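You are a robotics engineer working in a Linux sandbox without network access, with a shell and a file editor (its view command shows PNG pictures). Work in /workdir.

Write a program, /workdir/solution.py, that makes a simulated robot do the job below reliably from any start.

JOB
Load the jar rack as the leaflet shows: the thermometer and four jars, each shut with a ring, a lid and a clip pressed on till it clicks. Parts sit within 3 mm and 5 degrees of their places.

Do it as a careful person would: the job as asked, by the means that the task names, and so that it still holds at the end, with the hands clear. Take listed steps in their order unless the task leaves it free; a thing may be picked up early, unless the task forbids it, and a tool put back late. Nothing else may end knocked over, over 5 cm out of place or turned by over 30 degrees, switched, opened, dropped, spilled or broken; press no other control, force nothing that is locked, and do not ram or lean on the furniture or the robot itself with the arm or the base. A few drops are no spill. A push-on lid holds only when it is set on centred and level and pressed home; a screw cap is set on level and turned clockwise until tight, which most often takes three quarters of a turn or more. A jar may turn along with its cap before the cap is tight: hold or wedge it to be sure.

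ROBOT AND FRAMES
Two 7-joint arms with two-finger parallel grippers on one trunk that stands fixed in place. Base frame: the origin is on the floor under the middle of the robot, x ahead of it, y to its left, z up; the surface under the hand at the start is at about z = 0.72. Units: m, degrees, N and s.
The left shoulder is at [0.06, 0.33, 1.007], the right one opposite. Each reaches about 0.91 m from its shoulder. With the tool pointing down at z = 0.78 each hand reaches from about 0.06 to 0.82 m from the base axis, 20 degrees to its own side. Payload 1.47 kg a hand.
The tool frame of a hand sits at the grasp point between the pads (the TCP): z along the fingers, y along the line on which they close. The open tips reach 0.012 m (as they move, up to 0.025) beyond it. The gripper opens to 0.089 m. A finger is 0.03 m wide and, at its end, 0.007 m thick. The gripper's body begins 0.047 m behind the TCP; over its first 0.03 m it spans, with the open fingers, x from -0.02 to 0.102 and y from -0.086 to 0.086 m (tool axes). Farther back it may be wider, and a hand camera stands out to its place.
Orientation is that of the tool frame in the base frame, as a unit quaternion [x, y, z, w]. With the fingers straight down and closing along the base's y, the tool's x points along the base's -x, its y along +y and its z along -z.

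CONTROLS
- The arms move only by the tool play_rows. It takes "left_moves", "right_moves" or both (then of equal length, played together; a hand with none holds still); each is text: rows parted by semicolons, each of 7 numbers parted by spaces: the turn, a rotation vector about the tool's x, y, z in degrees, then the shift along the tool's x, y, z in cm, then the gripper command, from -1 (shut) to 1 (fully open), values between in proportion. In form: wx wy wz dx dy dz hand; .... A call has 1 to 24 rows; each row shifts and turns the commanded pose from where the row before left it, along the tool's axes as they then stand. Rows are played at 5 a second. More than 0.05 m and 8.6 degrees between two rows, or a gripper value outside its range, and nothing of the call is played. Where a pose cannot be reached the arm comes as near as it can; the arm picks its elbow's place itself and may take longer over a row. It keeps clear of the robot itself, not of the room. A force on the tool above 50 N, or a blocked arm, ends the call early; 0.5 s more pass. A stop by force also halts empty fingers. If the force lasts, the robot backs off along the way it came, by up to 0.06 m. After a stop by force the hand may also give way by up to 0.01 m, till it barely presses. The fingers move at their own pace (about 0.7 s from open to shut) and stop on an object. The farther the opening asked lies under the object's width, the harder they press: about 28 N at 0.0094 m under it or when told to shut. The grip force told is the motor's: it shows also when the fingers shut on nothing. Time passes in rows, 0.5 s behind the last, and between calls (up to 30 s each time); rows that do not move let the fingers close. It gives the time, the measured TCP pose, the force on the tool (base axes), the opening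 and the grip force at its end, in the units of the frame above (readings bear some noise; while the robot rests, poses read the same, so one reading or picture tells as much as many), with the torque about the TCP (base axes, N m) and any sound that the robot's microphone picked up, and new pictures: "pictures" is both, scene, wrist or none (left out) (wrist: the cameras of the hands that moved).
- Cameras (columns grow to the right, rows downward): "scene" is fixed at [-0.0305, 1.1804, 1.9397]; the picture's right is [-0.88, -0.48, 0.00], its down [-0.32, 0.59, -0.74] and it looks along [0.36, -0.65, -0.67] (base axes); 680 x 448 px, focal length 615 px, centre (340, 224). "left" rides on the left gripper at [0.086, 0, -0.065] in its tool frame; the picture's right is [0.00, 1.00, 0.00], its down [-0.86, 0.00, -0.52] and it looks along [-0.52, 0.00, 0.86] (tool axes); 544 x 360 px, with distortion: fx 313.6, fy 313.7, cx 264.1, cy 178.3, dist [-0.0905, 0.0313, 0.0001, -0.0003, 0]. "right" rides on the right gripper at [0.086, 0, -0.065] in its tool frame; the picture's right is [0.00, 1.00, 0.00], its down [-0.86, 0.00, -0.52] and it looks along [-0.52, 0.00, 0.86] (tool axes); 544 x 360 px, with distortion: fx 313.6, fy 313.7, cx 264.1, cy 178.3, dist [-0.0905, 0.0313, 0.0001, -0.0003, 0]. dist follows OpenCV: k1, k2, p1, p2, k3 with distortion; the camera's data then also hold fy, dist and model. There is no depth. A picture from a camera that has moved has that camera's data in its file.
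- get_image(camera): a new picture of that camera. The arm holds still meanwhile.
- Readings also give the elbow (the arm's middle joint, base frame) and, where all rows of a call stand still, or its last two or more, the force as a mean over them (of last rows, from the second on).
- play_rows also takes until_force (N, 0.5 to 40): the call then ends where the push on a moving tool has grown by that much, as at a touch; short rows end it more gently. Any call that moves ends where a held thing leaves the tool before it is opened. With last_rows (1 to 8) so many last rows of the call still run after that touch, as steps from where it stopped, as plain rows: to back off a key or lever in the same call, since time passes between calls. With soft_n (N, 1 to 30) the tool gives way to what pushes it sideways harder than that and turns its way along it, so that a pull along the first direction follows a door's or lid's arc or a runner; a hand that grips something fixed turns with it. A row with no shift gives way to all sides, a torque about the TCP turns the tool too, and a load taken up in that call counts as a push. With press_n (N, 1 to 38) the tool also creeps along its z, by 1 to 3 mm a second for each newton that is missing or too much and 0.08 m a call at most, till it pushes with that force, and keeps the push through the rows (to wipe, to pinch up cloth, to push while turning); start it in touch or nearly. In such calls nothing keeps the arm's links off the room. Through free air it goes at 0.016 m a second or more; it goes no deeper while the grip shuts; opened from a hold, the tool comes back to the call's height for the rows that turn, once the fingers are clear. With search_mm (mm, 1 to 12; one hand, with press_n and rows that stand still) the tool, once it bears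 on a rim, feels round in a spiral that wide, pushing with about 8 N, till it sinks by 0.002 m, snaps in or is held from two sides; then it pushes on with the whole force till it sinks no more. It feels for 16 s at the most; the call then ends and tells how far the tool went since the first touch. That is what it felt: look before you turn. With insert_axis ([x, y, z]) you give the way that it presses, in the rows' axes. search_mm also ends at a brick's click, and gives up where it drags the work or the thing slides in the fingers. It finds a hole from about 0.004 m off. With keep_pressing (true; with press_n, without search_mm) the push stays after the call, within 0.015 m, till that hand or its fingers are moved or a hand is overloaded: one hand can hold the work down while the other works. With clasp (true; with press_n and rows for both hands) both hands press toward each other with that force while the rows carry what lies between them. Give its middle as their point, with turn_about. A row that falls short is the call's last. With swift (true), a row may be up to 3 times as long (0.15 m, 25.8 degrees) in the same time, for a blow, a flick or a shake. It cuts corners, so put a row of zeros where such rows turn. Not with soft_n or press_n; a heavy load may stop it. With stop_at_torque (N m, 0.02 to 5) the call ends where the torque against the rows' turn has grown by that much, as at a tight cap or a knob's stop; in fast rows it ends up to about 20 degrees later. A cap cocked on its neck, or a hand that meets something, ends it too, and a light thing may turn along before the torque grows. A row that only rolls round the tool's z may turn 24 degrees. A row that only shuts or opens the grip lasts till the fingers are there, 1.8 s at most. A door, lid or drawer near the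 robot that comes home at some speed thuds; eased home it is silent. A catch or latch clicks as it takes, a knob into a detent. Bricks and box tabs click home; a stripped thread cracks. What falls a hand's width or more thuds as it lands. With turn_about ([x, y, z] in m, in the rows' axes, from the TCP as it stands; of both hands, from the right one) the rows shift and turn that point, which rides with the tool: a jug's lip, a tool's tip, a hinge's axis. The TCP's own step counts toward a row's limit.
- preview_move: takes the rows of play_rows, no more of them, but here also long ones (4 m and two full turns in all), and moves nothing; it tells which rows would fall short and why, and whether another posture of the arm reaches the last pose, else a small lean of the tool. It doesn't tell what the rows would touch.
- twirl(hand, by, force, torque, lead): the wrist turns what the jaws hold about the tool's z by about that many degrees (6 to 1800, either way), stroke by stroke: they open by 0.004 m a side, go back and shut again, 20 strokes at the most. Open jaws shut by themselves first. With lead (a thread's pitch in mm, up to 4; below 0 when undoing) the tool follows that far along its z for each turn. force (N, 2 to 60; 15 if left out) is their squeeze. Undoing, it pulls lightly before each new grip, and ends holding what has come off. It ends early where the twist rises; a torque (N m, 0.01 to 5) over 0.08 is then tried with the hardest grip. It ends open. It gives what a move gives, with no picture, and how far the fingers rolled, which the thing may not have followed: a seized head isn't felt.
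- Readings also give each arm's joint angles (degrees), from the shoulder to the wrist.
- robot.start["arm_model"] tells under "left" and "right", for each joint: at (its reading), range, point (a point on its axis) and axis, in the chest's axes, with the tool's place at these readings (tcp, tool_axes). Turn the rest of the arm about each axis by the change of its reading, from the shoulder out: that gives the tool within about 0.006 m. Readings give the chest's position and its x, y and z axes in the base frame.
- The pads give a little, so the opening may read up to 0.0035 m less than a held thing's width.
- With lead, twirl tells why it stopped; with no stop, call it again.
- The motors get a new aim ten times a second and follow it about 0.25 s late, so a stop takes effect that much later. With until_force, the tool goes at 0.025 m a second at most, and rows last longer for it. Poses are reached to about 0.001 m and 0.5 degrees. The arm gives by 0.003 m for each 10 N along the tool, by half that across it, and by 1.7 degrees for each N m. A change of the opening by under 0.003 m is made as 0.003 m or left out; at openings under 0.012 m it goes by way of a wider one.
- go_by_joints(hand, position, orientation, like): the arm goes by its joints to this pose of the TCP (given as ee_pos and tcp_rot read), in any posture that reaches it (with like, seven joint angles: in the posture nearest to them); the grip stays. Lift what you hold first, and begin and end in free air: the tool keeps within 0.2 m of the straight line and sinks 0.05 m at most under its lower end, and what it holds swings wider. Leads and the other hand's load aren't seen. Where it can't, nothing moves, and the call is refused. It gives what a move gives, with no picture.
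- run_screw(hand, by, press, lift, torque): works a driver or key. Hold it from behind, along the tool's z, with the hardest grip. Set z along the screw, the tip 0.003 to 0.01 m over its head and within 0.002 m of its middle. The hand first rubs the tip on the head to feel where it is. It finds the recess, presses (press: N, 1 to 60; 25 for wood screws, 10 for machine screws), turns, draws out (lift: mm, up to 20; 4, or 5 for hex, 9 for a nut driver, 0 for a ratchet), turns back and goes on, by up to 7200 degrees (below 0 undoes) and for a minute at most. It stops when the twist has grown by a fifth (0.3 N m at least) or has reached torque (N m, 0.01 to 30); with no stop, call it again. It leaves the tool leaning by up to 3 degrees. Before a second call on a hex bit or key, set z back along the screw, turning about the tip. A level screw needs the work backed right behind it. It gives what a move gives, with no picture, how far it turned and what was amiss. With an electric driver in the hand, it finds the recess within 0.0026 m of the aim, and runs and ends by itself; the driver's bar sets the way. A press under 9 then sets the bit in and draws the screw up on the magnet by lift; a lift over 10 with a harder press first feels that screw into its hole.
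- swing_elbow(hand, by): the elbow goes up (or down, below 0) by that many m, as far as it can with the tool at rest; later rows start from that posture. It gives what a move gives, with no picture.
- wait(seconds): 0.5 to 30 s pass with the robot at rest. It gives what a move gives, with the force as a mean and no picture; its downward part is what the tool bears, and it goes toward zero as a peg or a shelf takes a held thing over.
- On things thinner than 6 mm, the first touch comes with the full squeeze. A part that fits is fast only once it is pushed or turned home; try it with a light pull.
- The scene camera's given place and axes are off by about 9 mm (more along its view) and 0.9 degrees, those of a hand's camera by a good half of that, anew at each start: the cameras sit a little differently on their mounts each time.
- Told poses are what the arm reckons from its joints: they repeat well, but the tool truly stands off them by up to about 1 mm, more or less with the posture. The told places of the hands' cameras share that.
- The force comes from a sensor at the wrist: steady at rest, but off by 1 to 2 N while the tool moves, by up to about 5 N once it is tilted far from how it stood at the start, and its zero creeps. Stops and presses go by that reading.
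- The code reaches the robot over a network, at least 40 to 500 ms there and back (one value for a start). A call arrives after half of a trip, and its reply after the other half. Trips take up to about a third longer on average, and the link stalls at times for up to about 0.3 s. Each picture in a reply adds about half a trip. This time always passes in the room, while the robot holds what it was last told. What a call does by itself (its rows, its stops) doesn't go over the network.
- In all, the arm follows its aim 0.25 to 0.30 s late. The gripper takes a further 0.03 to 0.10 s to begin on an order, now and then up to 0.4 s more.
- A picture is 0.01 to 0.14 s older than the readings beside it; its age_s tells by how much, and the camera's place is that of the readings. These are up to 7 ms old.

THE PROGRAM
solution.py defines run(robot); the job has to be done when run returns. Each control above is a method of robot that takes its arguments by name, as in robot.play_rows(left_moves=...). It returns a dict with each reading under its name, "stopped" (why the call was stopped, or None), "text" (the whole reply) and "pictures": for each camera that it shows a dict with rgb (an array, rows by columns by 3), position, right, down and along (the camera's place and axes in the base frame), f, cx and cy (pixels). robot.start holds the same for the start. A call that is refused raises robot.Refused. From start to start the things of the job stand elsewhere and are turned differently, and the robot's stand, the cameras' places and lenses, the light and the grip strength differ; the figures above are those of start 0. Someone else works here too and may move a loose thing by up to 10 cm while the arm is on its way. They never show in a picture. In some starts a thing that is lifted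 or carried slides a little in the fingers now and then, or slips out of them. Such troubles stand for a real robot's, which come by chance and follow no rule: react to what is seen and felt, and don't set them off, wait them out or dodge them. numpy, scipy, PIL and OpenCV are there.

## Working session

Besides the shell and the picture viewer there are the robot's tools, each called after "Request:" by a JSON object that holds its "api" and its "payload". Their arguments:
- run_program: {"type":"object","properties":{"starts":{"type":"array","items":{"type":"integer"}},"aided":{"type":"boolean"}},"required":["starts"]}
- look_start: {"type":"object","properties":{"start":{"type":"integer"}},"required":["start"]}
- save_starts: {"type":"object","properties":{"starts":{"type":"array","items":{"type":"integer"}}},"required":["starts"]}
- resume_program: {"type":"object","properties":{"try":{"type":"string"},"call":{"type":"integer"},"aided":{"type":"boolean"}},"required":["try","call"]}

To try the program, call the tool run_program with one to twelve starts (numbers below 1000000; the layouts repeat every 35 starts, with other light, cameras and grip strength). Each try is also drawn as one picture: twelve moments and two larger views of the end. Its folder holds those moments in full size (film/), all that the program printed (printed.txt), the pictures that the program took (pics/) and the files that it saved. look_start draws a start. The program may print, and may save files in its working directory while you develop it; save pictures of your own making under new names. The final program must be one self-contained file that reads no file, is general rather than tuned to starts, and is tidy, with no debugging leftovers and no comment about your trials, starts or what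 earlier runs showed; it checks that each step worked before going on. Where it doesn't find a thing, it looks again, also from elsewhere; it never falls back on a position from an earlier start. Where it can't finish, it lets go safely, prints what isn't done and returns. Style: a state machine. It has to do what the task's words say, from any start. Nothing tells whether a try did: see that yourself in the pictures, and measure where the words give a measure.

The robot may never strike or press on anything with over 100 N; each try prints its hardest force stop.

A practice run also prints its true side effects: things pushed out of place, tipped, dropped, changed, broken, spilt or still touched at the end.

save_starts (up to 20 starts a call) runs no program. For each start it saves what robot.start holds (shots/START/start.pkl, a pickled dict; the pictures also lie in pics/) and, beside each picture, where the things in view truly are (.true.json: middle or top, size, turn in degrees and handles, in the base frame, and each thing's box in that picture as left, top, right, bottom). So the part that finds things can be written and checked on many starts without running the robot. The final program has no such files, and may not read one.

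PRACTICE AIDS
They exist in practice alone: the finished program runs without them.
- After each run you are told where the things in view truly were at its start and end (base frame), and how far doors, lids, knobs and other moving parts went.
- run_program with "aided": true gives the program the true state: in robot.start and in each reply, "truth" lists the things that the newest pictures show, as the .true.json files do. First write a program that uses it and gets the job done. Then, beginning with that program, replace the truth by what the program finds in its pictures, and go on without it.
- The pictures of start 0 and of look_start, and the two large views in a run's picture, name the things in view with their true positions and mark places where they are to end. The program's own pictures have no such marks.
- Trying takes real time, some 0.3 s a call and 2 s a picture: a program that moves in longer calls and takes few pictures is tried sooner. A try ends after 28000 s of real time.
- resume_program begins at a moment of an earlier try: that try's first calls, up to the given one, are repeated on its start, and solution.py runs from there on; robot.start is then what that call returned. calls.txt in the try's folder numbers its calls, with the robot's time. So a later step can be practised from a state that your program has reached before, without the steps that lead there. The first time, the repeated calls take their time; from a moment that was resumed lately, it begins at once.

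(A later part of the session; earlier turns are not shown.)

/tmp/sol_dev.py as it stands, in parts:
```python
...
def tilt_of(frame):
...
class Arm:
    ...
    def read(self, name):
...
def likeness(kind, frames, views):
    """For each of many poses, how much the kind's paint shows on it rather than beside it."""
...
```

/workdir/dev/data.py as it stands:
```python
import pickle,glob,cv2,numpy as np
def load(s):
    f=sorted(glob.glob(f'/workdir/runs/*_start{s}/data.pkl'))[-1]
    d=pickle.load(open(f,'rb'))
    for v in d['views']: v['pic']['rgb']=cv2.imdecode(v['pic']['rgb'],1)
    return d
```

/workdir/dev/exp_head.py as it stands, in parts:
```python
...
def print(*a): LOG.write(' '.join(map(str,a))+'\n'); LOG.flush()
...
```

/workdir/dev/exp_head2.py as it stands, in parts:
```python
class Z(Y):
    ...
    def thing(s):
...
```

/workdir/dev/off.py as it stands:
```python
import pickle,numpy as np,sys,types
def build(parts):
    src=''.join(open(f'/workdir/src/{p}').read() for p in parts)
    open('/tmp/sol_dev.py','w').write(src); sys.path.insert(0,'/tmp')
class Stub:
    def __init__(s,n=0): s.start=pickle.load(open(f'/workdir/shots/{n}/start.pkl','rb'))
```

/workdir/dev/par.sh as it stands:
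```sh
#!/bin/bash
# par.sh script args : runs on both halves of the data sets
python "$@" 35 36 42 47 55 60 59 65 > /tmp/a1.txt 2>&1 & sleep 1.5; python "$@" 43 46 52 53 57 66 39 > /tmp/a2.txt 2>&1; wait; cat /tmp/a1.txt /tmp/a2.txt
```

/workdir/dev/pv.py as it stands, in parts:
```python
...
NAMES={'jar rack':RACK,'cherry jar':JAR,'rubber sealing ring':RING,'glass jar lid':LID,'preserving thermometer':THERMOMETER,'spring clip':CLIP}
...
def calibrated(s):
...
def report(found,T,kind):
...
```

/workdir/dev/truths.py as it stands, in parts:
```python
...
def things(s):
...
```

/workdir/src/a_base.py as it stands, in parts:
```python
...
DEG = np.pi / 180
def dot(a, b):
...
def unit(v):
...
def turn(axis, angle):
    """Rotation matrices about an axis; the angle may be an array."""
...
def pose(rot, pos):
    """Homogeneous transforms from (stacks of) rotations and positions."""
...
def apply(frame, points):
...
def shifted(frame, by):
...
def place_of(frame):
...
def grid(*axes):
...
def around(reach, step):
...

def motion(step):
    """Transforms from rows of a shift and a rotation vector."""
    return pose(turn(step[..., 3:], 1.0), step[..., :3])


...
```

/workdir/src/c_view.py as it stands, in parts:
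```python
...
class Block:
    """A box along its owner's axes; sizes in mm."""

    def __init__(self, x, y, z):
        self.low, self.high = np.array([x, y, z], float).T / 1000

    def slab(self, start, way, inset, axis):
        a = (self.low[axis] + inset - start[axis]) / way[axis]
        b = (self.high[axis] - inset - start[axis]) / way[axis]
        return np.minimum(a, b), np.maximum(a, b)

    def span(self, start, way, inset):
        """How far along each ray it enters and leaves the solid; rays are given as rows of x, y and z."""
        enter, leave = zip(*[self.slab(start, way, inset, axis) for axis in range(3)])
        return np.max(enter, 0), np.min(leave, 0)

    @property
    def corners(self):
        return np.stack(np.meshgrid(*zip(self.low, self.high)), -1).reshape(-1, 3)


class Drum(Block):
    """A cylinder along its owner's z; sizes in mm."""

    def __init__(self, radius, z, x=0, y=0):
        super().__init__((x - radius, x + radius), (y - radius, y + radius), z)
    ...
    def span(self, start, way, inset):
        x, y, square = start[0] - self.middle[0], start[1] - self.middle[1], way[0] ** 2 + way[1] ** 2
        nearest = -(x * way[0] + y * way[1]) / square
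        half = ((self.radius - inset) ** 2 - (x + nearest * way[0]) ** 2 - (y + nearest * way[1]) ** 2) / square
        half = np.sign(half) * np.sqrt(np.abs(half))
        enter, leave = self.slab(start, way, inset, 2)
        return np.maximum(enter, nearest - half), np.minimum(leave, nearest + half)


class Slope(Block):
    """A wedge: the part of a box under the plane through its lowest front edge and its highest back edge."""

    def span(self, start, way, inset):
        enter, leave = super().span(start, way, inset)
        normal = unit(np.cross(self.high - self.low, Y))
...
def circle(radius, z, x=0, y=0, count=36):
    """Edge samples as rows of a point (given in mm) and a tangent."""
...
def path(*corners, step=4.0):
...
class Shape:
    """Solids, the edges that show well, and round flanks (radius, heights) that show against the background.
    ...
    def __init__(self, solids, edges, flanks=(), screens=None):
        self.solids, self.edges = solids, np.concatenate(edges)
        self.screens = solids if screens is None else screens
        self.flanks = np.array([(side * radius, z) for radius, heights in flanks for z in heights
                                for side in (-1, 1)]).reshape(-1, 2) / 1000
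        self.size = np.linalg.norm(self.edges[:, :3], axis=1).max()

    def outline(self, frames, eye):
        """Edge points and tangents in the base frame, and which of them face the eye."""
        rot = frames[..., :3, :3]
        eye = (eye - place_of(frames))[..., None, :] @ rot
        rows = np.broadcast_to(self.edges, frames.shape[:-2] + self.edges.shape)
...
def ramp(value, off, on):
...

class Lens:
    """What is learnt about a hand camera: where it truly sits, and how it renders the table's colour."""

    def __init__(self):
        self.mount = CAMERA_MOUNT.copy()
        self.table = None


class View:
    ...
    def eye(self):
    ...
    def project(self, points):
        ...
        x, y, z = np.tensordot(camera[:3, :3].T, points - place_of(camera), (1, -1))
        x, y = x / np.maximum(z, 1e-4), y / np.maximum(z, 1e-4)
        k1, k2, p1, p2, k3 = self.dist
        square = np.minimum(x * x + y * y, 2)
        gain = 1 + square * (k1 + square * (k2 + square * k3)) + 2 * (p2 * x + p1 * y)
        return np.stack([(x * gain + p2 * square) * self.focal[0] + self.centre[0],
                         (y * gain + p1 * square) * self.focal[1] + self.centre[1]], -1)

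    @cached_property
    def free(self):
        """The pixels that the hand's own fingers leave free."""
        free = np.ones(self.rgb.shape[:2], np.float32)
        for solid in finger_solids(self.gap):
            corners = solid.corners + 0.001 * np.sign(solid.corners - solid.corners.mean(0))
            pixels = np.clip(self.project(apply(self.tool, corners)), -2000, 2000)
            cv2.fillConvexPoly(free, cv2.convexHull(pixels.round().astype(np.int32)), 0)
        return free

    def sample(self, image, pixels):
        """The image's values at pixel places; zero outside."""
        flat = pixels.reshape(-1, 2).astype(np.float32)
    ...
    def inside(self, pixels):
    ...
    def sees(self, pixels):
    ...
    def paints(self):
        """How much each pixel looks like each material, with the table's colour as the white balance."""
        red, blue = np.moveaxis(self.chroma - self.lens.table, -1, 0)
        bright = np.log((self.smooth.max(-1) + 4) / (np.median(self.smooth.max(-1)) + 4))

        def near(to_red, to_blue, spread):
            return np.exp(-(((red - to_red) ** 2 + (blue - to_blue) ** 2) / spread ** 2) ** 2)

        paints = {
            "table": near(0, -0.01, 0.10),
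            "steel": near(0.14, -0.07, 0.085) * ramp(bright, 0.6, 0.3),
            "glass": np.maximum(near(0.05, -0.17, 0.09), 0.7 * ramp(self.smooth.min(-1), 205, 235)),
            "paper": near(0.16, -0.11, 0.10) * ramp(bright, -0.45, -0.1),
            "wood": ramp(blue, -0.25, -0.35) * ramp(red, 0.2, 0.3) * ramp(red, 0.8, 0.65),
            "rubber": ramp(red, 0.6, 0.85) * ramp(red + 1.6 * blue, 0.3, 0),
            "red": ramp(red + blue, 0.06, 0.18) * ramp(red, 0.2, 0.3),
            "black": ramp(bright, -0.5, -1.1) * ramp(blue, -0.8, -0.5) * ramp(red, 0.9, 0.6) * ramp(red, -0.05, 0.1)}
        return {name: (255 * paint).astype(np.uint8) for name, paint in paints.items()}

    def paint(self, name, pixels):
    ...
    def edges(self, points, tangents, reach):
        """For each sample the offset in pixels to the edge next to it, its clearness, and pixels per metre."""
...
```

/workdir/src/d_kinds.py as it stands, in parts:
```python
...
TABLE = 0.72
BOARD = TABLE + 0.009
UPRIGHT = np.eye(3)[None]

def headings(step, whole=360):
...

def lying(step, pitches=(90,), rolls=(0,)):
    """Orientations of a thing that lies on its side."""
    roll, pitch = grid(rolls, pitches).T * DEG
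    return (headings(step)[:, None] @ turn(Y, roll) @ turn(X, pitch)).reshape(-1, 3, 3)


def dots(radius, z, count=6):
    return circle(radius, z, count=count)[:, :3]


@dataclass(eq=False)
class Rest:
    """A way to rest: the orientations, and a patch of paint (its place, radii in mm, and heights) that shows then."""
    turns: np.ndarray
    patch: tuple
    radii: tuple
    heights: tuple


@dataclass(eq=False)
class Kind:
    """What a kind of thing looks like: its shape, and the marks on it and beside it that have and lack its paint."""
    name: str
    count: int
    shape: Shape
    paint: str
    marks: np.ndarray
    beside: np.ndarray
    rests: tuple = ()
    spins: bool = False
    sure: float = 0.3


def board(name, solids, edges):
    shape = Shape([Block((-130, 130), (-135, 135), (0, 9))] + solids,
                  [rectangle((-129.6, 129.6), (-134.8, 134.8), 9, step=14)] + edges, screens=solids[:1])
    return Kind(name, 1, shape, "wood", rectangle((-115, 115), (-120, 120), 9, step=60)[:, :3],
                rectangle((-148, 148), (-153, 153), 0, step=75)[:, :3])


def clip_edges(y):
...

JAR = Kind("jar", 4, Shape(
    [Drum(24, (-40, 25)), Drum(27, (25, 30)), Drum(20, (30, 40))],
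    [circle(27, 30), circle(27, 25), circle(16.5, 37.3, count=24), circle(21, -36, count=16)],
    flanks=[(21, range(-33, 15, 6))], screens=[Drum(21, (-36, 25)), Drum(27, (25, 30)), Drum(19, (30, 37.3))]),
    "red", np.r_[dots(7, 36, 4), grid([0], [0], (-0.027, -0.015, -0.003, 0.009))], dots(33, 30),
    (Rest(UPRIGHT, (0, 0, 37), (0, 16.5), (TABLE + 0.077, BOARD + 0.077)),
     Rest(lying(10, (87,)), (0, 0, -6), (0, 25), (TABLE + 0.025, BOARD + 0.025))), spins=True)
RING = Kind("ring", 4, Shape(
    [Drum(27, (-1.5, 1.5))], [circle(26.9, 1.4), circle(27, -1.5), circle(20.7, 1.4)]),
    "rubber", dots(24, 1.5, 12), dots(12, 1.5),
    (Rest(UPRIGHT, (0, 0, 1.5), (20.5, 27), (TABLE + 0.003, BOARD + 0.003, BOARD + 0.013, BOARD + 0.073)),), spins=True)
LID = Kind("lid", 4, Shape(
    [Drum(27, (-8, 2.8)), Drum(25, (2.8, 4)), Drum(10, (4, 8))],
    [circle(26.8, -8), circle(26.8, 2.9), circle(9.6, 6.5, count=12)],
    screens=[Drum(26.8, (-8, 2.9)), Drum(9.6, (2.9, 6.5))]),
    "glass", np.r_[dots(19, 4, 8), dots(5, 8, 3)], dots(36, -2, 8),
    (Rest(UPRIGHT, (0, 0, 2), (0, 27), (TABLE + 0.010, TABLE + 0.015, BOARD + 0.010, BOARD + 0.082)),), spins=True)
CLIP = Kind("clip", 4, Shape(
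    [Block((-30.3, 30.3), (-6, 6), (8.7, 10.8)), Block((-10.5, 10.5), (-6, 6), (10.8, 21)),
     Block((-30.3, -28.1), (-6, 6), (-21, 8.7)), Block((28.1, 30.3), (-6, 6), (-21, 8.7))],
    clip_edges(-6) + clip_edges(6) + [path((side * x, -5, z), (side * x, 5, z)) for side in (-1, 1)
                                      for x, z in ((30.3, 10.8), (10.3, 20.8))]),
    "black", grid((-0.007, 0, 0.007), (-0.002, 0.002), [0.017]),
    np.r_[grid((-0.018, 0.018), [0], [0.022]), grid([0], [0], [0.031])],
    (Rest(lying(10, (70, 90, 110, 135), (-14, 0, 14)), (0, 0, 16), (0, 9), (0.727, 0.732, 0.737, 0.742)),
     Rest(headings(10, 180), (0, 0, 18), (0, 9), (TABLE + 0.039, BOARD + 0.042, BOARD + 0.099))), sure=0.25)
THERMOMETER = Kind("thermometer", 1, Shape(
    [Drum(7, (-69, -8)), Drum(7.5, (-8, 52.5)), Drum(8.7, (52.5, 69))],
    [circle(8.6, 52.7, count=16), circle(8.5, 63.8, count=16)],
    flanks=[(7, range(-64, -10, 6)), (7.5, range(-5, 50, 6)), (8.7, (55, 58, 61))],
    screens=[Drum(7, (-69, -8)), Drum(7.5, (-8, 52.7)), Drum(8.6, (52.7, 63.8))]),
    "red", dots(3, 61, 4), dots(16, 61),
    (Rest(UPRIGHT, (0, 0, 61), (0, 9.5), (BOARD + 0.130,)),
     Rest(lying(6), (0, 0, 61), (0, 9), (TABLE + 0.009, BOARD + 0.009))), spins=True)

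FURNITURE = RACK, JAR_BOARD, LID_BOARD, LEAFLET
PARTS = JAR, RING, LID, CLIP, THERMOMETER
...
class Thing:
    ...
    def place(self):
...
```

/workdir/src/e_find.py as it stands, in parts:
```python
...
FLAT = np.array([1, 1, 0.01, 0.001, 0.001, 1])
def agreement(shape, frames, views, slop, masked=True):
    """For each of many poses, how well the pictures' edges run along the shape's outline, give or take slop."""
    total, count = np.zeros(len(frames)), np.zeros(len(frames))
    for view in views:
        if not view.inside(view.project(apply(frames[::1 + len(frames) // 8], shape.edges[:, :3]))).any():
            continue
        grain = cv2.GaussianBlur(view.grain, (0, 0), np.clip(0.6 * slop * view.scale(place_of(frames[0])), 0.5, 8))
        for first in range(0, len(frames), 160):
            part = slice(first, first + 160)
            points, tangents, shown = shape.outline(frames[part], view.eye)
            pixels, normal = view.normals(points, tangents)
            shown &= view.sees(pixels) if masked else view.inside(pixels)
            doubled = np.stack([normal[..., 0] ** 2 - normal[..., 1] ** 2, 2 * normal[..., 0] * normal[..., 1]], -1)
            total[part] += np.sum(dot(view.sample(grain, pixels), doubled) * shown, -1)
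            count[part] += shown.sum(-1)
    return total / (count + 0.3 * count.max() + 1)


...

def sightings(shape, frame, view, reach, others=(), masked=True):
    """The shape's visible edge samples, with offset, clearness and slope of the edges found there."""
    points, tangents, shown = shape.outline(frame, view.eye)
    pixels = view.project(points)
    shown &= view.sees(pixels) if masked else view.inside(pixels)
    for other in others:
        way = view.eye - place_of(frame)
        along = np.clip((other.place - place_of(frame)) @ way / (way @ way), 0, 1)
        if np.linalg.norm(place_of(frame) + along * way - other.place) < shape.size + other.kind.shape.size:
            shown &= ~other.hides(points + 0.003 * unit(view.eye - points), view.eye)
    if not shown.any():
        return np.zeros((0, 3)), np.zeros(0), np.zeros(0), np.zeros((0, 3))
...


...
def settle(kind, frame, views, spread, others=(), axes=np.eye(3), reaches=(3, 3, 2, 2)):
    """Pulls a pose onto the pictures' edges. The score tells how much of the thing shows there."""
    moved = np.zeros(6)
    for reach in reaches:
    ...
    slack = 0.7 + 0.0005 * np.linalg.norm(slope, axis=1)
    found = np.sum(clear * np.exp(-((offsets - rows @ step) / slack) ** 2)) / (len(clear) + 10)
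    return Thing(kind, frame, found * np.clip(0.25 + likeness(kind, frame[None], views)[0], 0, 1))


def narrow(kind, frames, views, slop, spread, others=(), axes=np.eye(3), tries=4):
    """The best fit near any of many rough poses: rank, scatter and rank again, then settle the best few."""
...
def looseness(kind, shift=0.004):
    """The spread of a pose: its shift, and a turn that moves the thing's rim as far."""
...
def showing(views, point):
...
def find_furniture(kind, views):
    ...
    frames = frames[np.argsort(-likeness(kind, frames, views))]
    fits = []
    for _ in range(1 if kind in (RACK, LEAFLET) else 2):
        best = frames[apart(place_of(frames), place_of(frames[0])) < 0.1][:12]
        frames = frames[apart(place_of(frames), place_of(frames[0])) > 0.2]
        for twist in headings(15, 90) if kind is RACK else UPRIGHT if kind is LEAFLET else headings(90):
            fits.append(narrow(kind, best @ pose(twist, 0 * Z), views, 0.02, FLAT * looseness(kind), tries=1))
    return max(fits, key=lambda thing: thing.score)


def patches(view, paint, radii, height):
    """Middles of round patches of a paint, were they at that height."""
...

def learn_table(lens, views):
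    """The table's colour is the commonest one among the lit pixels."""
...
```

```bash
cd /workdir; python - <<'E'
p='src/c_view.py'; s=open(p).read()
s=s.replace('''    @property
    def corners(self):
        return np.stack(np.meshgrid(*zip(self.low, self.high)), -1).reshape(-1, 3)
''','''    @property
    def corners(self):
        return grid(*zip(self.low, self.high))

    def skin(self, step):
        """Points all over the surface."""
        points = grid(*[spaced(low, high, step) for low, high in zip(self.low, self.high)])
        return points[np.any((points == self.low) | (points == self.high), 1)]
''')
s=s.replace('''        return np.maximum(enter, nearest - half), np.minimum(leave, nearest + half)
''','''        return np.maximum(enter, nearest - half), np.minimum(leave, nearest + half)

    def skin(self, step):
        section = grid(spaced(0, self.radius, step), spaced(self.low[2], self.high[2], step))
        rim = (section[:, 0] == self.radius) | np.isin(section[:, 1], (self.low[2], self.high[2]))
        return np.concatenate([circle(*1000 * np.r_[ring, self.middle], count=1 + int(6.3 * ring[0] / step))[:, :3]
                               for ring in section[rim]])
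''')
s=s.replace('''        self.size = np.linalg.norm(self.edges[:, :3], axis=1).max()
''','''        self.size = np.linalg.norm(self.edges[:, :3], axis=1).max()

    @cached_property
    def skin(self):
        return np.concatenate([solid.skin(0.005) for solid in self.solids])
''')
old=s[s.index('    @cached_property\n    def grain'):s.index('    @cached_property\n    def chroma')]
s=s.replace(old,'''    @cached_property
    def grain(self):
        return grain_of(self.smooth, 0.05 * self.light)

''')
s=s.replace('''class Lens:''','''def grain_of(image, faint):
    """Edge normals as doubled angles, of length 1 on a clear edge."""
    gx, gy = (cv2.Sobel(image, -1, *order, scale=1 / 8) for order in ((1, 0), (0, 1)))
    xx, yy, xy = dot(gx, gx), dot(gy, gy), dot(gx, gy)
    return np.dstack([xx - yy, 2 * xy]) / (xx + yy + faint ** 2 + 1e-6)[..., None]


def doubled(normals):
    return np.stack([normals[..., 0] ** 2 - normals[..., 1] ** 2, 2 * normals[..., 0] * normals[..., 1]], -1)


class Lens:''')
s=s.replace('''"red": ramp(red + blue, 0.06, 0.18) * ramp(red, 0.2, 0.3),''','''"red": ramp(red + blue, 0, 0.08) * ramp(red, 0.18, 0.26),''')
open(p,'w').write(s)

p='src/a_base.py'; s=open(p).read()
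s=s.replace('''def motion(step):''','''def spaced(low, high, step):
    return np.linspace(low, high, 1 + int(np.ceil((high - low) / step)))


def motion(step):''')
open(p,'w').write(s)

p='src/d_kinds.py'; s=open(p).read()
old=s[s.index('def lying('):s.index('def dots(')]
s=s.replace(old,'''def leaning(step, pitch, roll=0):
    return headings(step) @ turn(Y, roll * DEG) @ turn(X, pitch * DEG)


''')
old=s[s.index('@dataclass(eq=False)\nclass Rest'):s.index('def board(')]
s=s.replace(old,'''@dataclass(eq=False)
class Kind:
    """What a kind of thing looks like: its shape, and the marks on it and beside it that have and lack its paint.

    Its rests are rows of a pitch in degrees at which it lies firm, and the floors on which it may do so.
    Its leans are orientations in which it may be propped on an edge.
    """
    name: str
    count: int
    shape: Shape
    paint: str
    marks: np.ndarray
    beside: np.ndarray
    rests: tuple = ()
    leans: tuple = ()
    spins: bool = False
    sure: float = 0.3

    def resting(self, turns, floor):
        """Poses over the origin with the lowest point on the floor."""
        return pose(turns, np.outer(floor - np.min(turns[:, 2] @ self.shape.skin.T, 1), Z))


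''')
old=s[s.index('JAR = Kind('):s.index('FURNITURE = ')]
s=s.replace(old,'''JAR = Kind("jar", 4, Shape(
    [Drum(24, (-40, 25)), Drum(27, (25, 30)), Drum(20, (30, 40))],
    [circle(27, 30), circle(27, 25), circle(16.5, 37.3, count=24), circle(21, -36, count=16)],
    flanks=[(21, range(-33, 15, 6)), (19.7, (33, 35, 37))],
    screens=[Drum(21, (-36, 25)), Drum(27, (25, 30)), Drum(19, (30, 37.3))]),
    "red", np.r_[dots(7, 36, 4), grid([0], [0], (-0.027, -0.015, -0.003, 0.009))], dots(33, 30),
    rests=((0, FLOORS), (87.3, FLOORS)), spins=True)
RING = Kind("ring", 4, Shape(
    [Drum(27, (-1.5, 1.5))], [circle(26.9, 1.4), circle(27, -1.5), circle(20.7, 1.4)]),
    "rubber", dots(24, 1.5, 12), dots(12, 1.5),
    rests=((0, FLOORS + (BOARD + 0.010, BOARD + 0.070)),), leans=(leaning(60, 15),), spins=True)
LID = Kind("lid", 4, Shape(
    [Drum(27, (-8, 2.8)), Drum(25, (2.8, 4)), Drum(10, (4, 8))],
    [circle(26.8, -8), circle(26.8, 2.9), circle(9.6, 6.5, count=12)],
    screens=[Drum(26.8, (-8, 2.9)), Drum(9.6, (2.9, 6.5))]),
    "glass", np.r_[dots(19, 4, 8), dots(5, 8, 3)], dots(36, -2, 8),
    rests=((0, FLOORS),), leans=(leaning(45, 15),), spins=True)
CLIP = Kind("clip", 4, Shape(
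    [Block((-30.3, 30.3), (-6, 6), (8.7, 10.8)), Block((-10.5, 10.5), (-6, 6), (10.8, 21)),
     Block((-30.3, -28.1), (-6, 6), (-21, 8.7)), Block((28.1, 30.3), (-6, 6), (-21, 8.7))],
    clip_edges(-6) + clip_edges(6) + [path((side * x, -5, z), (side * x, 5, z)) for side in (-1, 1)
                                      for x, z in ((30.3, 10.8), (10.3, 20.8))]),
    "dark", grid((-0.007, 0, 0.007), (-0.002, 0.002), [0.017]),
    np.r_[grid((-0.018, 0.018), [0], [0.022]), grid([0], [0], [0.031])],
    rests=((90, FLOORS), (0, (TABLE, BOARD + 0.003))),
    leans=[leaning(10, *lean) for lean in ((73, 0), (90, -10), (90, 10), (108, 0), (122, 0), (143, 0))])
THERMOMETER = Kind("thermometer", 1, Shape(
    [Drum(7, (-69, -8)), Drum(7.5, (-8, 52.5)), Drum(8.7, (52.5, 69))],
    [circle(8.6, 52.7, count=16), circle(8.5, 63.8, count=16)],
    flanks=[(7, range(-64, -10, 6)), (7.5, range(-5, 50, 6)), (8.7, (55, 58, 61))],
    screens=[Drum(7, (-69, -8)), Drum(7.5, (-8, 52.7)), Drum(8.6, (52.7, 63.8))]),
    "red", dots(3, 61, 4), dots(16, 61), rests=((0, (BOARD,)), (89.3, FLOORS)), spins=True, sure=0.4)

''')
s=s.replace('UPRIGHT = np.eye(3)[None]','FLOORS = TABLE, BOARD\nUPRIGHT = np.eye(3)[None]')
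open(p,'w').write(s)

p='src/c_view.py'; s=open(p).read()
old=s[s.index('            "black":'):s.index('        return {name: (255')]
s=s.replace(old,'''            "dark": ramp(bright, 0.2, -0.6) * ramp(blue, -1.0, -0.4) * ramp(red, 0.9, 0.5)}
''')
open(p,'w').write(s)

p='src/e_find.py'; s=open(p).read()
s=s.replace('''            doubled = np.stack([normal[..., 0] ** 2 - normal[..., 1] ** 2, 2 * normal[..., 0] * normal[..., 1]], -1)
            total[part] += np.sum(dot(view.sample(grain, pixels), doubled) * shown, -1)''','''            total[part] += np.sum(dot(view.sample(grain, pixels), doubled(normal)) * shown, -1)''')
old=s[s.index('def patches('):s.index('def learn_table(')]
s=s.replace(old,'''class Planes:
    """The pictures laid onto level planes and averaged there: edges agree at the height where they truly are."""
    CELL, STOREY, BORDER = 0.002, 0.004, 40

    def __init__(self, views, middle, reach):
        self.views, self.made = views, {}
        xs, ys = (middle[i] + around(reach[i] + self.BORDER * self.CELL, self.CELL) for i in (0, 1))
        self.points = grid(xs, ys, [0]).reshape(len(xs), len(ys), 3)

    def layers(self, storey, paint):
        """The two parts of the edges' doubled normals, and the paint."""
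        if (storey, paint) not in self.made:
            total, count = 0, 0.5
            for view in self.views:
                pixels = view.project(self.points + storey * self.STOREY * Z)
                seen = cv2.erode(view.sees(pixels).astype(np.float32), None)[..., None]
                grain = grain_of(view.sample(view.smooth, pixels), 0.05 * view.sample(view.light, pixels))
                total, count = total + seen * np.dstack([grain * [-1, 1], view.paint(paint, pixels)]), count + seen
            self.made[storey, paint] = cv2.split(cv2.GaussianBlur((total / count).astype(np.float32), (0, 0), 0.7))
        return self.made[storey, paint]

    def match(self, kind, frame):
        """For each cell, how well the kind would fit there, turned and raised like the frame."""
        points, tangents, shown = kind.shape.outline(frame, 10 * Z)
        shown = np.flatnonzero(shown & (np.abs(tangents[:, 2]) < 0.7))
        shown = shown[::1 + len(shown) // 50]
        normals = doubled(unit(np.cross(tangents[shown], Z))) / len(shown)
        terms = [(point, layer, normal[layer]) for point, normal in zip(points[shown], normals) for layer in (0, 1)]
        for marks, weight in (kind.marks, 0.3), (kind.beside, -0.2):
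            terms += [(point, 2, weight / len(marks)) for point in apply(frame, marks)]
        rows, columns = np.array(self.points.shape[:2]) - 2 * self.BORDER
        merit = np.zeros((rows, columns), np.float32)
        for point, layer, weight in terms:
            i, j = np.rint(point[:2] / self.CELL).astype(int) + self.BORDER
            image = self.layers(round(point[2] / self.STOREY), kind.paint)[layer]
            cv2.scaleAdd(image[i:i + rows, j:j + columns], weight, merit, merit)
        return merit

    def search(self, kind):
        """Rough poses of all that looks like the kind, best first."""
        frames = [kind.resting(UPRIGHT if kind.spins and not pitch else leaning(10, pitch), floor)
                  for pitch, floors in kind.rests for floor in floors]
        frames = np.concatenate(frames + [kind.resting(turns, TABLE) for turns in kind.leans])
        best, which = 0, 0
        for index, frame in enumerate(frames):
            merit = self.match(kind, frame)
            best, which = np.maximum(merit, best), np.where(merit > best, index, which)
        peaks = (best == cv2.dilate(best, np.ones((11, 11)))) & (best > 0.15)
        spots = self.points[self.BORDER:-self.BORDER, self.BORDER:-self.BORDER][peaks]
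        return shifted(frames[which[peaks]], spots)[np.argsort(-best[peaks])]


def at_rest(thing, views, others=()):
    """The thing as it would lie firm on a floor, if the pictures agree with that about as well."""
    kind, frame = thing.kind, thing.frame
    for pitch, floors in kind.rests:
        up = frame[2, :3] * (1, 1, 0) if kind.spins else np.sign(frame[2, 1]) * Y
        up = np.sin(pitch * DEG) * unit(up) + np.cos(pitch * DEG) * Z
        lean = np.cross(frame[:3, :3] @ up, Z)
        if frame[2, :3] @ up < np.cos(9 * DEG):
            continue
        turns = turn(unit(lean), np.arcsin(np.linalg.norm(lean))) @ frame[None, :3, :3]
        firm = min((kind.resting(turns, floor)[0] for floor in floors), key=lambda f: abs(f[2, 3] - frame[2, 3]))
        if abs(firm[2, 3] - frame[2, 3]) < 0.005:
            firm = settle(kind, shifted(firm, thing.place * (1, 1, 0)), views, FLAT * looseness(kind), others)
            if firm.score > 0.85 * thing.score:
                return firm
    return thing


def refit(kind, frame, views, others=(), slop=0.003):
    """The resting thing near a rough pose."""
    views = showing(views, place_of(frame))
    if not views:
        return Thing(kind, frame)
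    return at_rest(narrow(kind, frame[None], views, slop, looseness(kind), others), views, others)


def find_parts(kind, planes, others=()):
    """All parts of a kind that the pictures show, best first, but for the other things."""
    def fresh(place, known):
        return all(np.linalg.norm(place - thing.place) > 0.02 for thing in known if thing.kind is kind)

    rough = [frame for frame in planes.search(kind) if fresh(place_of(frame), others)]
    fits = [refit(kind, frame, planes.views, others) for frame in rough[:4 * kind.count + 2]]
    found = []
    for fit in sorted(fits, key=lambda thing: -thing.score):
        if fit.score > kind.sure and fresh(fit.place, [*found, *others]):
            found.append(fit)
    return found


''')
# hidden samples count as half misses
s=s.replace('''    found = np.sum(clear * np.exp(-((offsets - rows @ step) / slack) ** 2)) / (len(clear) + 10)
''','''    found = np.sum(clear * np.exp(-((offsets - rows @ step) / slack) ** 2))
    found /= 0.7 * len(clear) + 0.3 * sum(in_sight(kind.shape, frame, view)[2].sum() for view in views) + 10
''')
s=s.replace('''def sightings(shape, frame, view, reach, others=(), masked=True):
    """The shape's visible edge samples, with offset, clearness and slope of the edges found there."""
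    points, tangents, shown = shape.outline(frame, view.eye)
    pixels = view.project(points)
    shown &= view.sees(pixels) if masked else view.inside(pixels)
''','''def in_sight(shape, frames, view, masked=True):
    points, tangents, shown = shape.outline(frames, view.eye)
    pixels = view.project(points)
    return points, tangents, shown & (view.sees(pixels) if masked else view.inside(pixels))


def sightings(shape, frame, view, reach, others=(), masked=True):
    """The shape's visible edge samples, with offset, clearness and slope of the edges found there."""
    points, tangents, shown = in_sight(shape, frame, view, masked)
''')
open(p,'w').write(s)
E
cd dev; cat > t2.py <<'E'
from pv import *
kinds=[k for k in PARTS if k.name[0] in sys.argv[1]]
for s in map(int,sys.argv[2:]):
    V,F,T=calibrated(s); H=[v for v in V if v.tag=='high']; things=list(F); res={}
    for k in kinds:
        t0=time.time(); P=Planes(H,(.66,F[0].place[1]),(.3,.55)); found=find_parts(k,P,things); things+=found[:k.count]; res[k.name]=[(f.frame,f.score) for f in found]
        print(s,k.name[:5],'%.0fs'%(time.time()-t0),report(found[:k.count+2],T,k),flush=True)
    pickle.dump(res,open(f'/tmp/parts_{s}_{sys.argv[1]}.pkl','wb'))
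E
python t2.py jtrlc 47
```

```text
47 jar 7s 0.61/0.4/0 0.53/0.7/0 0.52/0.4/0 MISS[0.815, 0.255, 0.746] t87
47 ring 4s 0.82/0.7/0 0.81/0.7/0 0.76/0.5/0 0.75/0.6/0
47 lid 4s 0.56/0.9/0 0.52/0.8/0 0.50/0.5/0 0.48/0.8/0
47 clip 7s 0.33@739,-155,724,t100 0.31@517,-422,735,t90 0.30@665,-463,740,t146 MISS[0.485, -0.319, 0.733] t110 MISS[0.598, -0.345, 0.753] t0
47 therm 3s 0.53/0.4/0/tmp/sol_dev.py:343: RuntimeWarning: divide by zero encountered in divide
  cos = np.minimum(np.abs(radius) / np.linalg.norm(eye[..., :2], axis=-1, keepdims=True), 1)
```

```bash
cd /workdir; sed -i 's|cos = np.minimum(np.abs(radius) / np.linalg.norm(eye\[..., :2\], axis=-1, keepdims=True), 1)|cos = np.abs(radius) / np.maximum(apart(eye, 0 * Z)[..., None], np.abs(radius))|' src/c_view.py; cd dev; cat > t6.py <<'E'
from pv import *
k=[k for k in PARTS if k.name[0] in sys.argv[1]][0]
for s in map(int,sys.argv[2:]):
    V,F,T=calibrated(s); H=[v for v in V if v.tag=='high']; P=Planes(H,(.66,F[0].place[1]),(.3,.55)); R=P.search(k); out=[]
    for t in T:
        if NAMES[t['name']] is k and (k is CLIP or t['tilt']>0):
            d=np.linalg.norm(place_of(R)-t['centre'],axis=1); i=np.argmax(d<.022); f=refit(k,R[i],H,F)
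            out.append('t%d rank %d d%.0f tilt %d -> %.2f d%.1f t%d like %.2f'%(t['tilt'],i,d[i]*1000,tilt_of(R[i])/DEG,f.score,np.linalg.norm(f.place-t['centre'])*1000,tilt_of(f.frame)/DEG,likeness(k,f.frame[None],H)[0]))
    print(s,len(R),' | '.join(out))
E
./par.sh t6.py c; ./par.sh t6.py j | grep rank
```

```text
35 361 t90 rank 9 d1 tilt 89 -> 0.51 d0.3 t89 like 0.61 | t110 rank 4 d9 tilt 143 -> 0.24 d9.8 t148 like 0.38
36 409 t90 rank 18 d3 tilt 73 -> 0.26 d2.4 t71 like 0.32 | t0 rank 5 d3 tilt 0 -> 0.41 d1.0 t0 like 0.54
42 319 t73 rank 17 d21 tilt 143 -> 0.27 d22.2 t159 like 0.36 | t90 rank 7 d1 tilt 89 -> 0.59 d0.9 t90 like 0.70
47 376 t110 rank 21 d10 tilt 143 -> 0.21 d17.8 t136 like 0.38 | t0 rank 39 d1 tilt 0 -> 0.20 d0.5 t0 like 0.30
55 383 t0 rank 11 d2 tilt 0 -> 0.39 d2.8 t0 like 0.60 | t90 rank 1 d3 tilt 89 -> 0.48 d3.4 t89 like 0.89
60 372 t90 rank 0 d3 tilt 89 -> 0.52 d1.4 t89 like 1.00 | t108 rank 7 d2 tilt 89 -> 0.47 d1.7 t100 like 0.77
59 338 t90 rank 3 d3 tilt 89 -> 0.52 d2.4 t90 like 0.91 | t88 rank 27 d21 tilt 143 -> 0.29 d21.6 t148 like 0.55
65 315 t90 rank 2 d1 tilt 89 -> 0.48 d2.4 t90 like 0.78 | t90 rank 0 d1 tilt 89 -> 0.54 d0.7 t90 like 0.88
43 376 t90 rank 13 d5 tilt 89 -> 0.41 d1.9 t87 like 0.36 | t145 rank 11 d1 tilt 143 -> 0.32 d0.7 t143 like 0.32
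46 350 t90 rank 1 d0 tilt 89 -> 0.47 d0.2 t90 like 0.97 | t90 rank 2 d6 tilt 143 -> 0.41 d1.4 t108 like 0.86
52 338 t0 rank 2 d0 tilt 0 -> 0.38 d0.9 t0 like 0.58 | t90 rank 0 d1 tilt 89 -> 0.44 d1.6 t90 like 0.83
53 346 t105 rank 12 d2 tilt 89 -> 0.36 d3.9 t97 like 0.41 | t90 rank 3 d2 tilt 89 -> 0.57 d1.4 t90 like 0.85
57 344 t90 rank 5 d2 tilt 89 -> 0.48 d2.6 t90 like 0.70 | t90 rank 34 d3 tilt 89 -> 0.34 d2.6 t90 like 0.54
66 360 t90 rank 6 d6 tilt 89 -> 0.45 d2.4 t89 like 0.82 | t90 rank 4 d1 tilt 89 -> 0.45 d1.3 t90 like 0.95
39 349 t0 rank 14 d3 tilt 0 -> 0.37 d1.7 t0 like 0.57 | t90 rank 25 d1 tilt 89 -> 0.40 d2.7 t87 like 0.45
36 385 t87 rank 6 d6 tilt 87 -> 0.30 d1.2 t87 like 0.44
47 377 t87 rank 5 d9 tilt 87 -> 0.22 d0.8 t87 like 0.32
60 319 t87 rank 4 d5 tilt 87 -> 0.39 d1.4 t87 like 0.54
43 346 t87 rank 4 d10 tilt 87 -> 0.28 d1.1 t87 like 0.43
46 319 t87 rank 3 d6 tilt 87 -> 0.41 d3.4 t88 like 0.75
52 281 t87 rank 3 d15 tilt 87 -> 0.28 d8.1 t92 like 0.79
53 339 t87 rank 3 d14 tilt 87 -> 0.29 d0.7 t87 like 0.47
57 337 t87 rank 11 d1 tilt 87 -> 0.22 d1.6 t87 like 0.31
66 369 t87 rank 4 d11 tilt 87 -> 0.32 d3.6 t91 like 0.47
```

```bash
cd /workdir; python - <<'E'
p='src/e_find.py'; s=open(p).read()
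old=s[s.index('    def match(self'):s.index('def at_rest(')]
s=s.replace(old,'''    def match(self, kind, frame):
        """For each cell, how well the kind would fit there, turned and raised like the frame."""
        points, tangents, shown = kind.shape.outline(frame, 10 * Z)
        shown = np.flatnonzero(shown & (np.abs(tangents[:, 2]) < 0.7))
        shown = shown[::1 + len(shown) // 45]
        points, tangents = points[shown], unit(tangents[shown] * (1, 1, 0))
        normals = doubled(np.cross(tangents, Z)) / (len(shown) + 8)
        beyond = points + 0.035 * tangents * np.sign(dot(points, tangents))[:, None]
        terms = [(point, layer, weight * normal[layer]) for places, weight in ((points, 1), (beyond, -0.6))
                 for point, normal in zip(places, normals) for layer in (0, 1)]
        for marks, weight in (kind.marks, 0.3), (kind.beside, -0.2):
            terms += [(point, 2, weight / len(marks)) for point in apply(frame, marks)]
        rows, columns = np.array(self.points.shape[:2]) - 2 * self.BORDER
        merit = np.zeros((rows, columns), np.float32)
        for point, layer, weight in terms:
            i, j = np.clip(np.rint(point[:2] / self.CELL).astype(int) + self.BORDER, 0, 2 * self.BORDER)
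            image = self.layers(round(point[2] / self.STOREY), kind.paint)[layer]
            cv2.scaleAdd(image[i:i + rows, j:j + columns], weight, merit, merit)
        return merit

    def search(self, kind):
        """Rough poses of all that looks like the kind, best first."""
        ways = [np.concatenate([kind.resting(UPRIGHT if kind.spins and not pitch else leaning(10, pitch), floor)
                                for floor in floors]) for pitch, floors in kind.rests]
        spots = self.points[self.BORDER:-self.BORDER, self.BORDER:-self.BORDER]
        merits, rough = [], []
        for frames in ways + [kind.resting(turns, TABLE) for turns in kind.leans]:
            best, which = 0, 0
            for index, frame in enumerate(frames):
                merit = self.match(kind, frame)
                best, which = np.maximum(merit, best), np.where(merit > best, index, which)
            peaks = (best == cv2.dilate(best, np.ones((11, 11)))) & (best > 0.15)
            merits.append(best[peaks])
            rough.append(shifted(frames[which[peaks]], spots[peaks]))
        return np.concatenate(rough)[np.argsort(-np.concatenate(merits))]


''')
old=s[s.index('    rough = [frame for frame in planes.search'):s.index('    found = []\n    for fit')]
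s=s.replace(old,'''    fits = []
    for frame in planes.search(kind):
        nearby = [fit for fit in fits if np.linalg.norm(fit.place - place_of(frame)) < 0.02]
        if fresh(place_of(frame), others) and len(nearby) < (1 if kind.spins else 3):
            fits.append(refit(kind, frame, planes.views, others))
        if len(fits) > kind.count * (3 if kind.spins else 9):
            break
''')
s=s.replace("found * np.clip(0.25 + likeness(kind, frame[None], views)[0], 0, 1))","found * np.clip(kind.plain + likeness(kind, frame[None], views)[0], 0, 1))")
open(p,'w').write(s)
p='src/d_kinds.py'; s=open(p).read()
s=s.replace("    sure: float = 0.3\n","    sure: float = 0.3\n    plain: float = 0.25\n")
s=s.replace("dots(33, 30),\n","dots(42, 10),\n")
s=s.replace("(122, 0), (143, 0))])","(122, 0), (143, 0))],\n    plain=0.6)")
open(p,'w').write(s)
E
cd dev; ./par.sh t6.py c; ./par.sh t2.py jc | sort -k2,2 -s
```

```text
35 2450 t90 rank 0 d1 tilt 89 -> 0.58 d0.3 t89 like 0.61 | t110 rank 2 d3 tilt 89 -> 0.54 d1.9 t103 like 0.55
36 3057 t90 rank 28 d3 tilt 73 -> 0.43 d2.4 t71 like 0.32 | t0 rank 7 d3 tilt 0 -> 0.52 d1.0 t0 like 0.54
42 2600 t73 rank 10 d5 tilt 89 -> 0.60 d1.5 t76 like 0.53 | t90 rank 0 d1 tilt 89 -> 0.61 d0.9 t90 like 0.70
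47 2861 t110 rank 15 d5 tilt 121 -> 0.44 d2.3 t120 like 0.33 | t0 rank 10 d1 tilt 0 -> 0.33 d0.5 t0 like 0.30
55 2539 t0 rank 3 d2 tilt 0 -> 0.45 d2.8 t0 like 0.61 | t90 rank 0 d3 tilt 89 -> 0.48 d3.4 t89 like 0.89
60 2643 t90 rank 0 d3 tilt 89 -> 0.52 d1.4 t89 like 1.00 | t108 rank 15 d3 tilt 89 -> 0.46 d1.6 t99 like 0.77
59 2751 t90 rank 0 d3 tilt 89 -> 0.52 d2.4 t90 like 0.91 | t88 rank 19 d21 tilt 143 -> 0.41 d21.5 t146 like 0.55
65 2564 t90 rank 2 d5 tilt 89 -> 0.48 d2.4 t90 like 0.78 | t90 rank 0 d1 tilt 89 -> 0.54 d0.7 t90 like 0.88
43 2744 t90 rank 13 d5 tilt 89 -> 0.65 d1.9 t87 like 0.36 | t145 rank 20 d1 tilt 143 -> 0.52 d0.7 t143 like 0.32
46 2843 t90 rank 0 d4 tilt 73 -> 0.47 d0.2 t90 like 0.97 | t90 rank 3 d5 tilt 89 -> 0.52 d0.5 t90 like 1.00
52 2453 t0 rank 3 d0 tilt 0 -> 0.46 d0.9 t0 like 0.58 | t90 rank 0 d5 tilt 89 -> 0.45 d1.7 t90 like 0.83
53 2504 t105 rank 13 d3 tilt 89 -> 0.53 d4.1 t93 like 0.42 | t90 rank 0 d4 tilt 89 -> 0.60 d1.4 t98 like 0.86
57 2349 t90 rank 6 d6 tilt 89 -> 0.52 d2.1 t89 like 0.69 | t90 rank 80 d3 tilt 89 -> 0.43 d2.7 t90 like 0.54
66 2700 t90 rank 7 d3 tilt 89 -> 0.45 d2.4 t90 like 0.81 | t90 rank 4 d1 tilt 89 -> 0.45 d1.3 t90 like 0.95
39 2434 t0 rank 0 d1 tilt 0 -> 0.46 d1.7 t0 like 0.57 | t90 rank 1 d2 tilt 89 -> 0.57 d2.8 t86 like 0.45
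35 clip 10s 0.58/0.3/0 0.56@512,-410,731,t80 0.54/1.9/-6 0.37@614,-434,739,t141 0.34@739,-156,724,t97 0.32@706,497,736,t164
36 clip 11s 0.55@573,-350,740,t89 0.52/1.0/0 0.51@651,-208,735,t89 0.45/2.5/35 0.39@808,318,742,t153 0.38@631,-205,745,t153
42 clip 9s 0.62/1.6/0 0.61/0.9/0 0.50@605,295,753,t0 0.49@653,295,753,t0 0.39/20.4/78 0.36@558,105,731,t90
47 clip 9s 0.51@518,-422,734,t112 0.44/2.3/10 0.37@812,267,732,t9 0.36@537,-424,730,t111 0.35@685,-476,731,t150 0.35@708,502,735,t163 MISS[0.598, -0.345, 0.753] t0
55 clip 10s 0.55@720,-327,734,t89 0.48/3.4/0 0.45/2.8/0 0.44@741,-237,733,t77 0.32@740,-104,730,t87
60 clip 10s 0.54/3.3/-10 0.49@756,-104,734,t90 0.46/1.6/-8 0.46@745,-181,735,t89 0.46@802,471,752,t16 0.39@804,447,730,t99
59 clip 10s 0.59@557,324,734,t90 0.53@657,211,734,t90 0.52/2.4/0 0.41/21.5/59 0.37@559,105,720,t94 0.37/20.2/64
65 clip 10s 0.54/0.7/0 0.54@626,359,734,t89 0.52@559,166,734,t90 0.48/2.4/0 0.41@559,107,722,t95 0.40@539,162,746,t159
43 clip 12s 0.65/1.9/-3 0.59@575,-346,735,t90 0.52/0.7/-1 0.40@578,-324,745,t152 0.36@809,339,739,t144 0.36@679,-424,745,t151
46 clip 11s 0.53@861,476,755,t16 0.52/0.5/0 0.47/0.2/0 0.43/22.2/60 0.40@576,-291,736,t81 0.33@799,-66,728,t162
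52 clip 10s 0.46/0.9/0 0.45/1.6/0 0.44@697,-244,752,t0 0.42@789,-185,735,t97 0.38@863,415,743,t7 0.36@790,-237,728,t118
53 clip 9s 0.60/1.4/8 0.58@739,-278,735,t89 0.54/3.9/-8 0.53@754,-372,734,t89 0.37@808,367,746,t7 0.35@808,338,735,t9
57 clip 10s 0.52/2.1/0 0.49@768,-314,727,t86 0.45@717,-233,734,t89 0.39@821,240,736,t11 0.33@817,227,754,t11 MISS[0.736, -0.448, 0.735] t90
66 clip 10s 0.49@756,-267,735,t98 0.45/2.4/0 0.45/1.3/0 0.44@807,472,747,t15 0.31@805,441,752,t15 0.30@760,-113,735,t156
39 clip 10s 0.57/2.8/-3 0.52@757,-258,733,t105 0.46/1.7/0 0.37@678,-517,744,t144 0.36@740,-202,723,t93 0.36@703,458,732,t161
35 jar 6s 0.75/0.3/0 0.73/0.2/0 0.71/0.3/0 0.66/0.2/0
36 jar 6s 0.72/0.7/0 0.72/0.6/0 0.59/0.8/0 MISS[0.815, 0.33, 0.746] t87
42 jar 6s 0.70/0.8/0 0.67/1.0/0 0.65/0.7/0 0.62/1.3/0
47 jar 5s 0.61/0.4/0 0.54/0.7/0 0.52/0.4/0 MISS[0.815, 0.255, 0.746] t87
55 jar 6s 0.62/1.2/0 0.61/1.4/0 0.52/1.8/0 0.51/1.5/0
60 jar 6s 0.64/1.2/0 0.59/1.5/0 0.53/1.5/0 MISS[0.813, 0.46, 0.746] t87
59 jar 6s 0.72/1.2/0 0.63/1.0/0 0.63/1.3/0 0.61/1.0/0
65 jar 5s 0.74/0.6/0 0.72/0.7/0 0.67/0.6/0 0.64/0.6/0
43 jar 7s 0.59/0.4/0 0.55/0.6/0 0.53/0.9/0 MISS[0.812, 0.319, 0.745] t87
46 jar 6s 0.64/0.7/0 0.64/0.9/0 0.53/1.1/0 0.38/3.4/1
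52 jar 6s 0.64/0.2/0 0.56/0.3/0 0.54/0.6/0 MISS[0.869, 0.402, 0.745] t87
53 jar 6s 0.67/0.6/0 0.63/0.4/0 0.61/0.5/0 MISS[0.813, 0.353, 0.746] t87
57 jar 6s 0.76/0.6/0 0.72/0.6/0 0.63/0.7/0 MISS[0.825, 0.226, 0.745] t87
66 jar 6s 0.71/0.3/0 0.69/0.6/0 0.66/0.6/0 MISS[0.813, 0.458, 0.745] t87
39 jar 6s 0.76/1.3/0 0.71/1.3/0 0.68/1.2/0 0.67/1.2/0
```

```bash
cd /workdir/dev; sed -n 1,200p collect2.py | cut -c1-220
```

```text
import pickle
LOG=open('log.txt','w')
def log(*a): LOG.write(' '.join(map(str,a))+'\n'); LOG.flush()
def run(robot):
    D=[]; L,R=[Arm(robot,s) for s in('left','right')]
    for a in (L,R): a.play([shifted(a.aim,Z*max(0,1.10-a.aim[2,3]))])
    def go(a,tool):
        q,s=a.solve(tool[None]); log(a.side,np.round(q[0]/DEG),s)
        log(' from',np.round(a.joints/DEG))
        try: a.jump(tool,q[0])
        except Trouble as e:
            log(e); a.play([tool])
        log(np.round(a.joints/DEG),a.reading['t'],np.round(1000*(place_of(a.measured)-place_of(tool)),1))
    def shot(tag):
        r=robot.get_image(camera='left'); p=dict(r['pictures']['left']); p['rgb']=cv2.imencode('.png',p['rgb'])[1]
        D.append(dict(tag=tag,side='left',pic=p,gap=float(L.read('finger_gap')),other=R.measured,ogap=float(R.read('finger_gap')),q=R.joints))
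    go(R,pose(turn(Z,-40*DEG)@FINGERS_DOWN,[0.32,-0.56,1.10]))
    tool=tool_for_view(np.array([0.50,0.12,1.22]),np.array([0.50,-0.17,1.14]),-90*DEG)
    go(L,pose(FINGERS_DOWN,[0.45,0.2,1.15]))
    go(L,pose(turn(Z,-90*DEG)@FINGERS_DOWN,[0.48,0.1,1.15]))
    go(L,tool)
    for yaw in (0,90,-90,-170,45):
        go(R,pose(turn(Z,yaw*DEG)@FINGERS_DOWN,[0.50,-0.17,1.07])); shot(f'yaw{yaw}')
        if yaw in(90,-90):
            for g in (0.062,0.02,FULL_GAP):
                R.play(gap=g,rest=3)
                if g<0.08: shot(f'yaw{yaw} gap{g}')
    go(R,pose(turn(X,75*DEG)@turn(Z,90*DEG)@FINGERS_DOWN,[0.50,-0.15,1.10])); shot('front')
    go(R,pose(FINGERS_DOWN,[0.50,-0.30,0.98])); shot('far')
    go(R,pose(turn(Y,-50*DEG)@FINGERS_DOWN,[0.60,-0.30,1.0])); shot('far')
    pickle.dump(dict(views=D),open('hand.pkl','wb'))
```

```bash
cd /workdir/dev; grep -n "low" collect1.py | cut -c1-250 | head; sed -n '/for t in/,$p' collect1.py | cut -c1-200 | head -30; python - <<'E'
from pv import *
V,F,T=calibrated(43)
for v in V:
    if v.tag=='low':
        c=v.camera; p=v.eye+c[:3,2]*(v.eye[2]-.735)/-c[2,2]; print(v.side,v.eye*1000,p*1000,v.gap)
E
```

```text
48:            view(a,[min(x,0.76),y,z+(0.04 if turned and x<0.66 else 0)],[x+0.02,y,0.72],hd,'low')
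    rack=np.array([t for t in T if 'rack' in t['name']][0]['centre']); rings=np.mean([t['centre'] for t in T if 'rubber' in t['name']],0)
    turned=rings[1]<0; yc=rings[1]+(0.28 if turned else -0.28)
    arms=[Arm(robot,s) for s in('left','right')]
    def shot(a,tag):
        r=robot.get_image(camera=a.side); p=r['pictures'][a.side]; p=dict(p); p['rgb']=cv2.imencode('.png',p['rgb'])[1]
        D.append(dict(tag=tag,side=a.side,pic=p,gap=float(a.read('finger_gap')),truth=r.get('truth'),tool=a.measured,q=a.joints))
    def go(a,tool,tag,byjoints=False):
        q,s=a.solve(tool[None])
        if not np.isfinite(s[0]): log(a.side,tag,'no ik'); return False
        if byjoints: a.jump(tool,q[0])
        else:
            q0=a.joints; n=int(max(np.abs(q[0]-q0).max()/(7*DEG),np.linalg.norm(place_of(tool)-place_of(a.aim))/0.035))+1
            f=np.arange(1,n+1)/n; W=a.forward(q0+f[:,None]*(q[0]-q0))[0]
            W[:,:3,3]=place_of(a.aim)+f[:,None]*(place_of(tool)-place_of(a.aim)); W[-1]=tool
            st=a.play(list(W))
            if st: log('STOP',st)
        log(a.side,tag,'t %.0f'%a.reading['t'],np.round(q[0]/DEG),np.round(a.joints/DEG),np.round(1000*(place_of(a.measured)-place_of(tool)),1),[l for l in a.reading['text'].split('\n') if 'short' in 
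        return True
    def view(a,eye,tgt,hd,tag,**k):
        if go(a,tool_for_view(np.array(eye,float),np.array(tgt,float),hd*DEG),tag,**k): shot(a,tag)
    def park(a): go(a,pose(turn(Z,a.outward*40*DEG)@FINGERS_DOWN,[0.32,a.outward*0.56,1.10]),'park',True)
    def up(a): a.play([shifted(a.aim,Z*max(0,1.10-a.aim[2,3]))])
    for a in arms: up(a)
    park(arms[1])
    for a in arms:
        s=a.outward
        view(a,[0.52,s*0.33,1.21],[0.62,s*0.28,0.72],0,'high',byjoints=True)
        view(a,[0.76,s*0.33,1.20],[0.68,s*0.28,0.72],0,'high')
        view(a,[0.66,s*0.06,1.20],[0.69,s*0.08,0.72],-s*15,'high')
        out=np.arctan2(rack[1]-s*0.33,rack[0]-0.06)/DEG; tg=[rack[0],rack[1],0.73]
left [552.7 257.6 996.6] [573.2 257.  735. ] 0.0889
left [757.  274.  997.1] [777.  272.2 735. ] 0.0889
left [763.7 437.5 996.9] [792.4 436.1 735. ] 0.0889
left [557.5 433.1 997.4] [576.3 431.7 735. ] 0.0889
right [495.5 -72.4 954.8] [514.7 -72.3 735. ] 0.0889
right [634.5 -69.1 954.6] [652.5 -68.7 735. ] 0.0889
right [753.8 -90.3 955.3] [781.9 -90.3 735. ] 0.0889
right [ 756.3 -232.3  954.8] [ 784.6 -233.2  735. ] 0.0889
right [ 639.6 -213.6  955.3] [ 658.5 -214.3  735. ] 0.0889
right [ 494.9 -208.   955.3] [ 513.5 -206.9  735. ] 0.0889
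right [ 496.1 -351.8  955.2] [ 515.3 -353.   735. ] 0.0889
right [ 635.1 -365.6  955.4] [ 653.5 -365.5  735. ] 0.0889
right [ 755.1 -370.4  953.8] [ 782.1 -370.3  735. ] 0.0889
```

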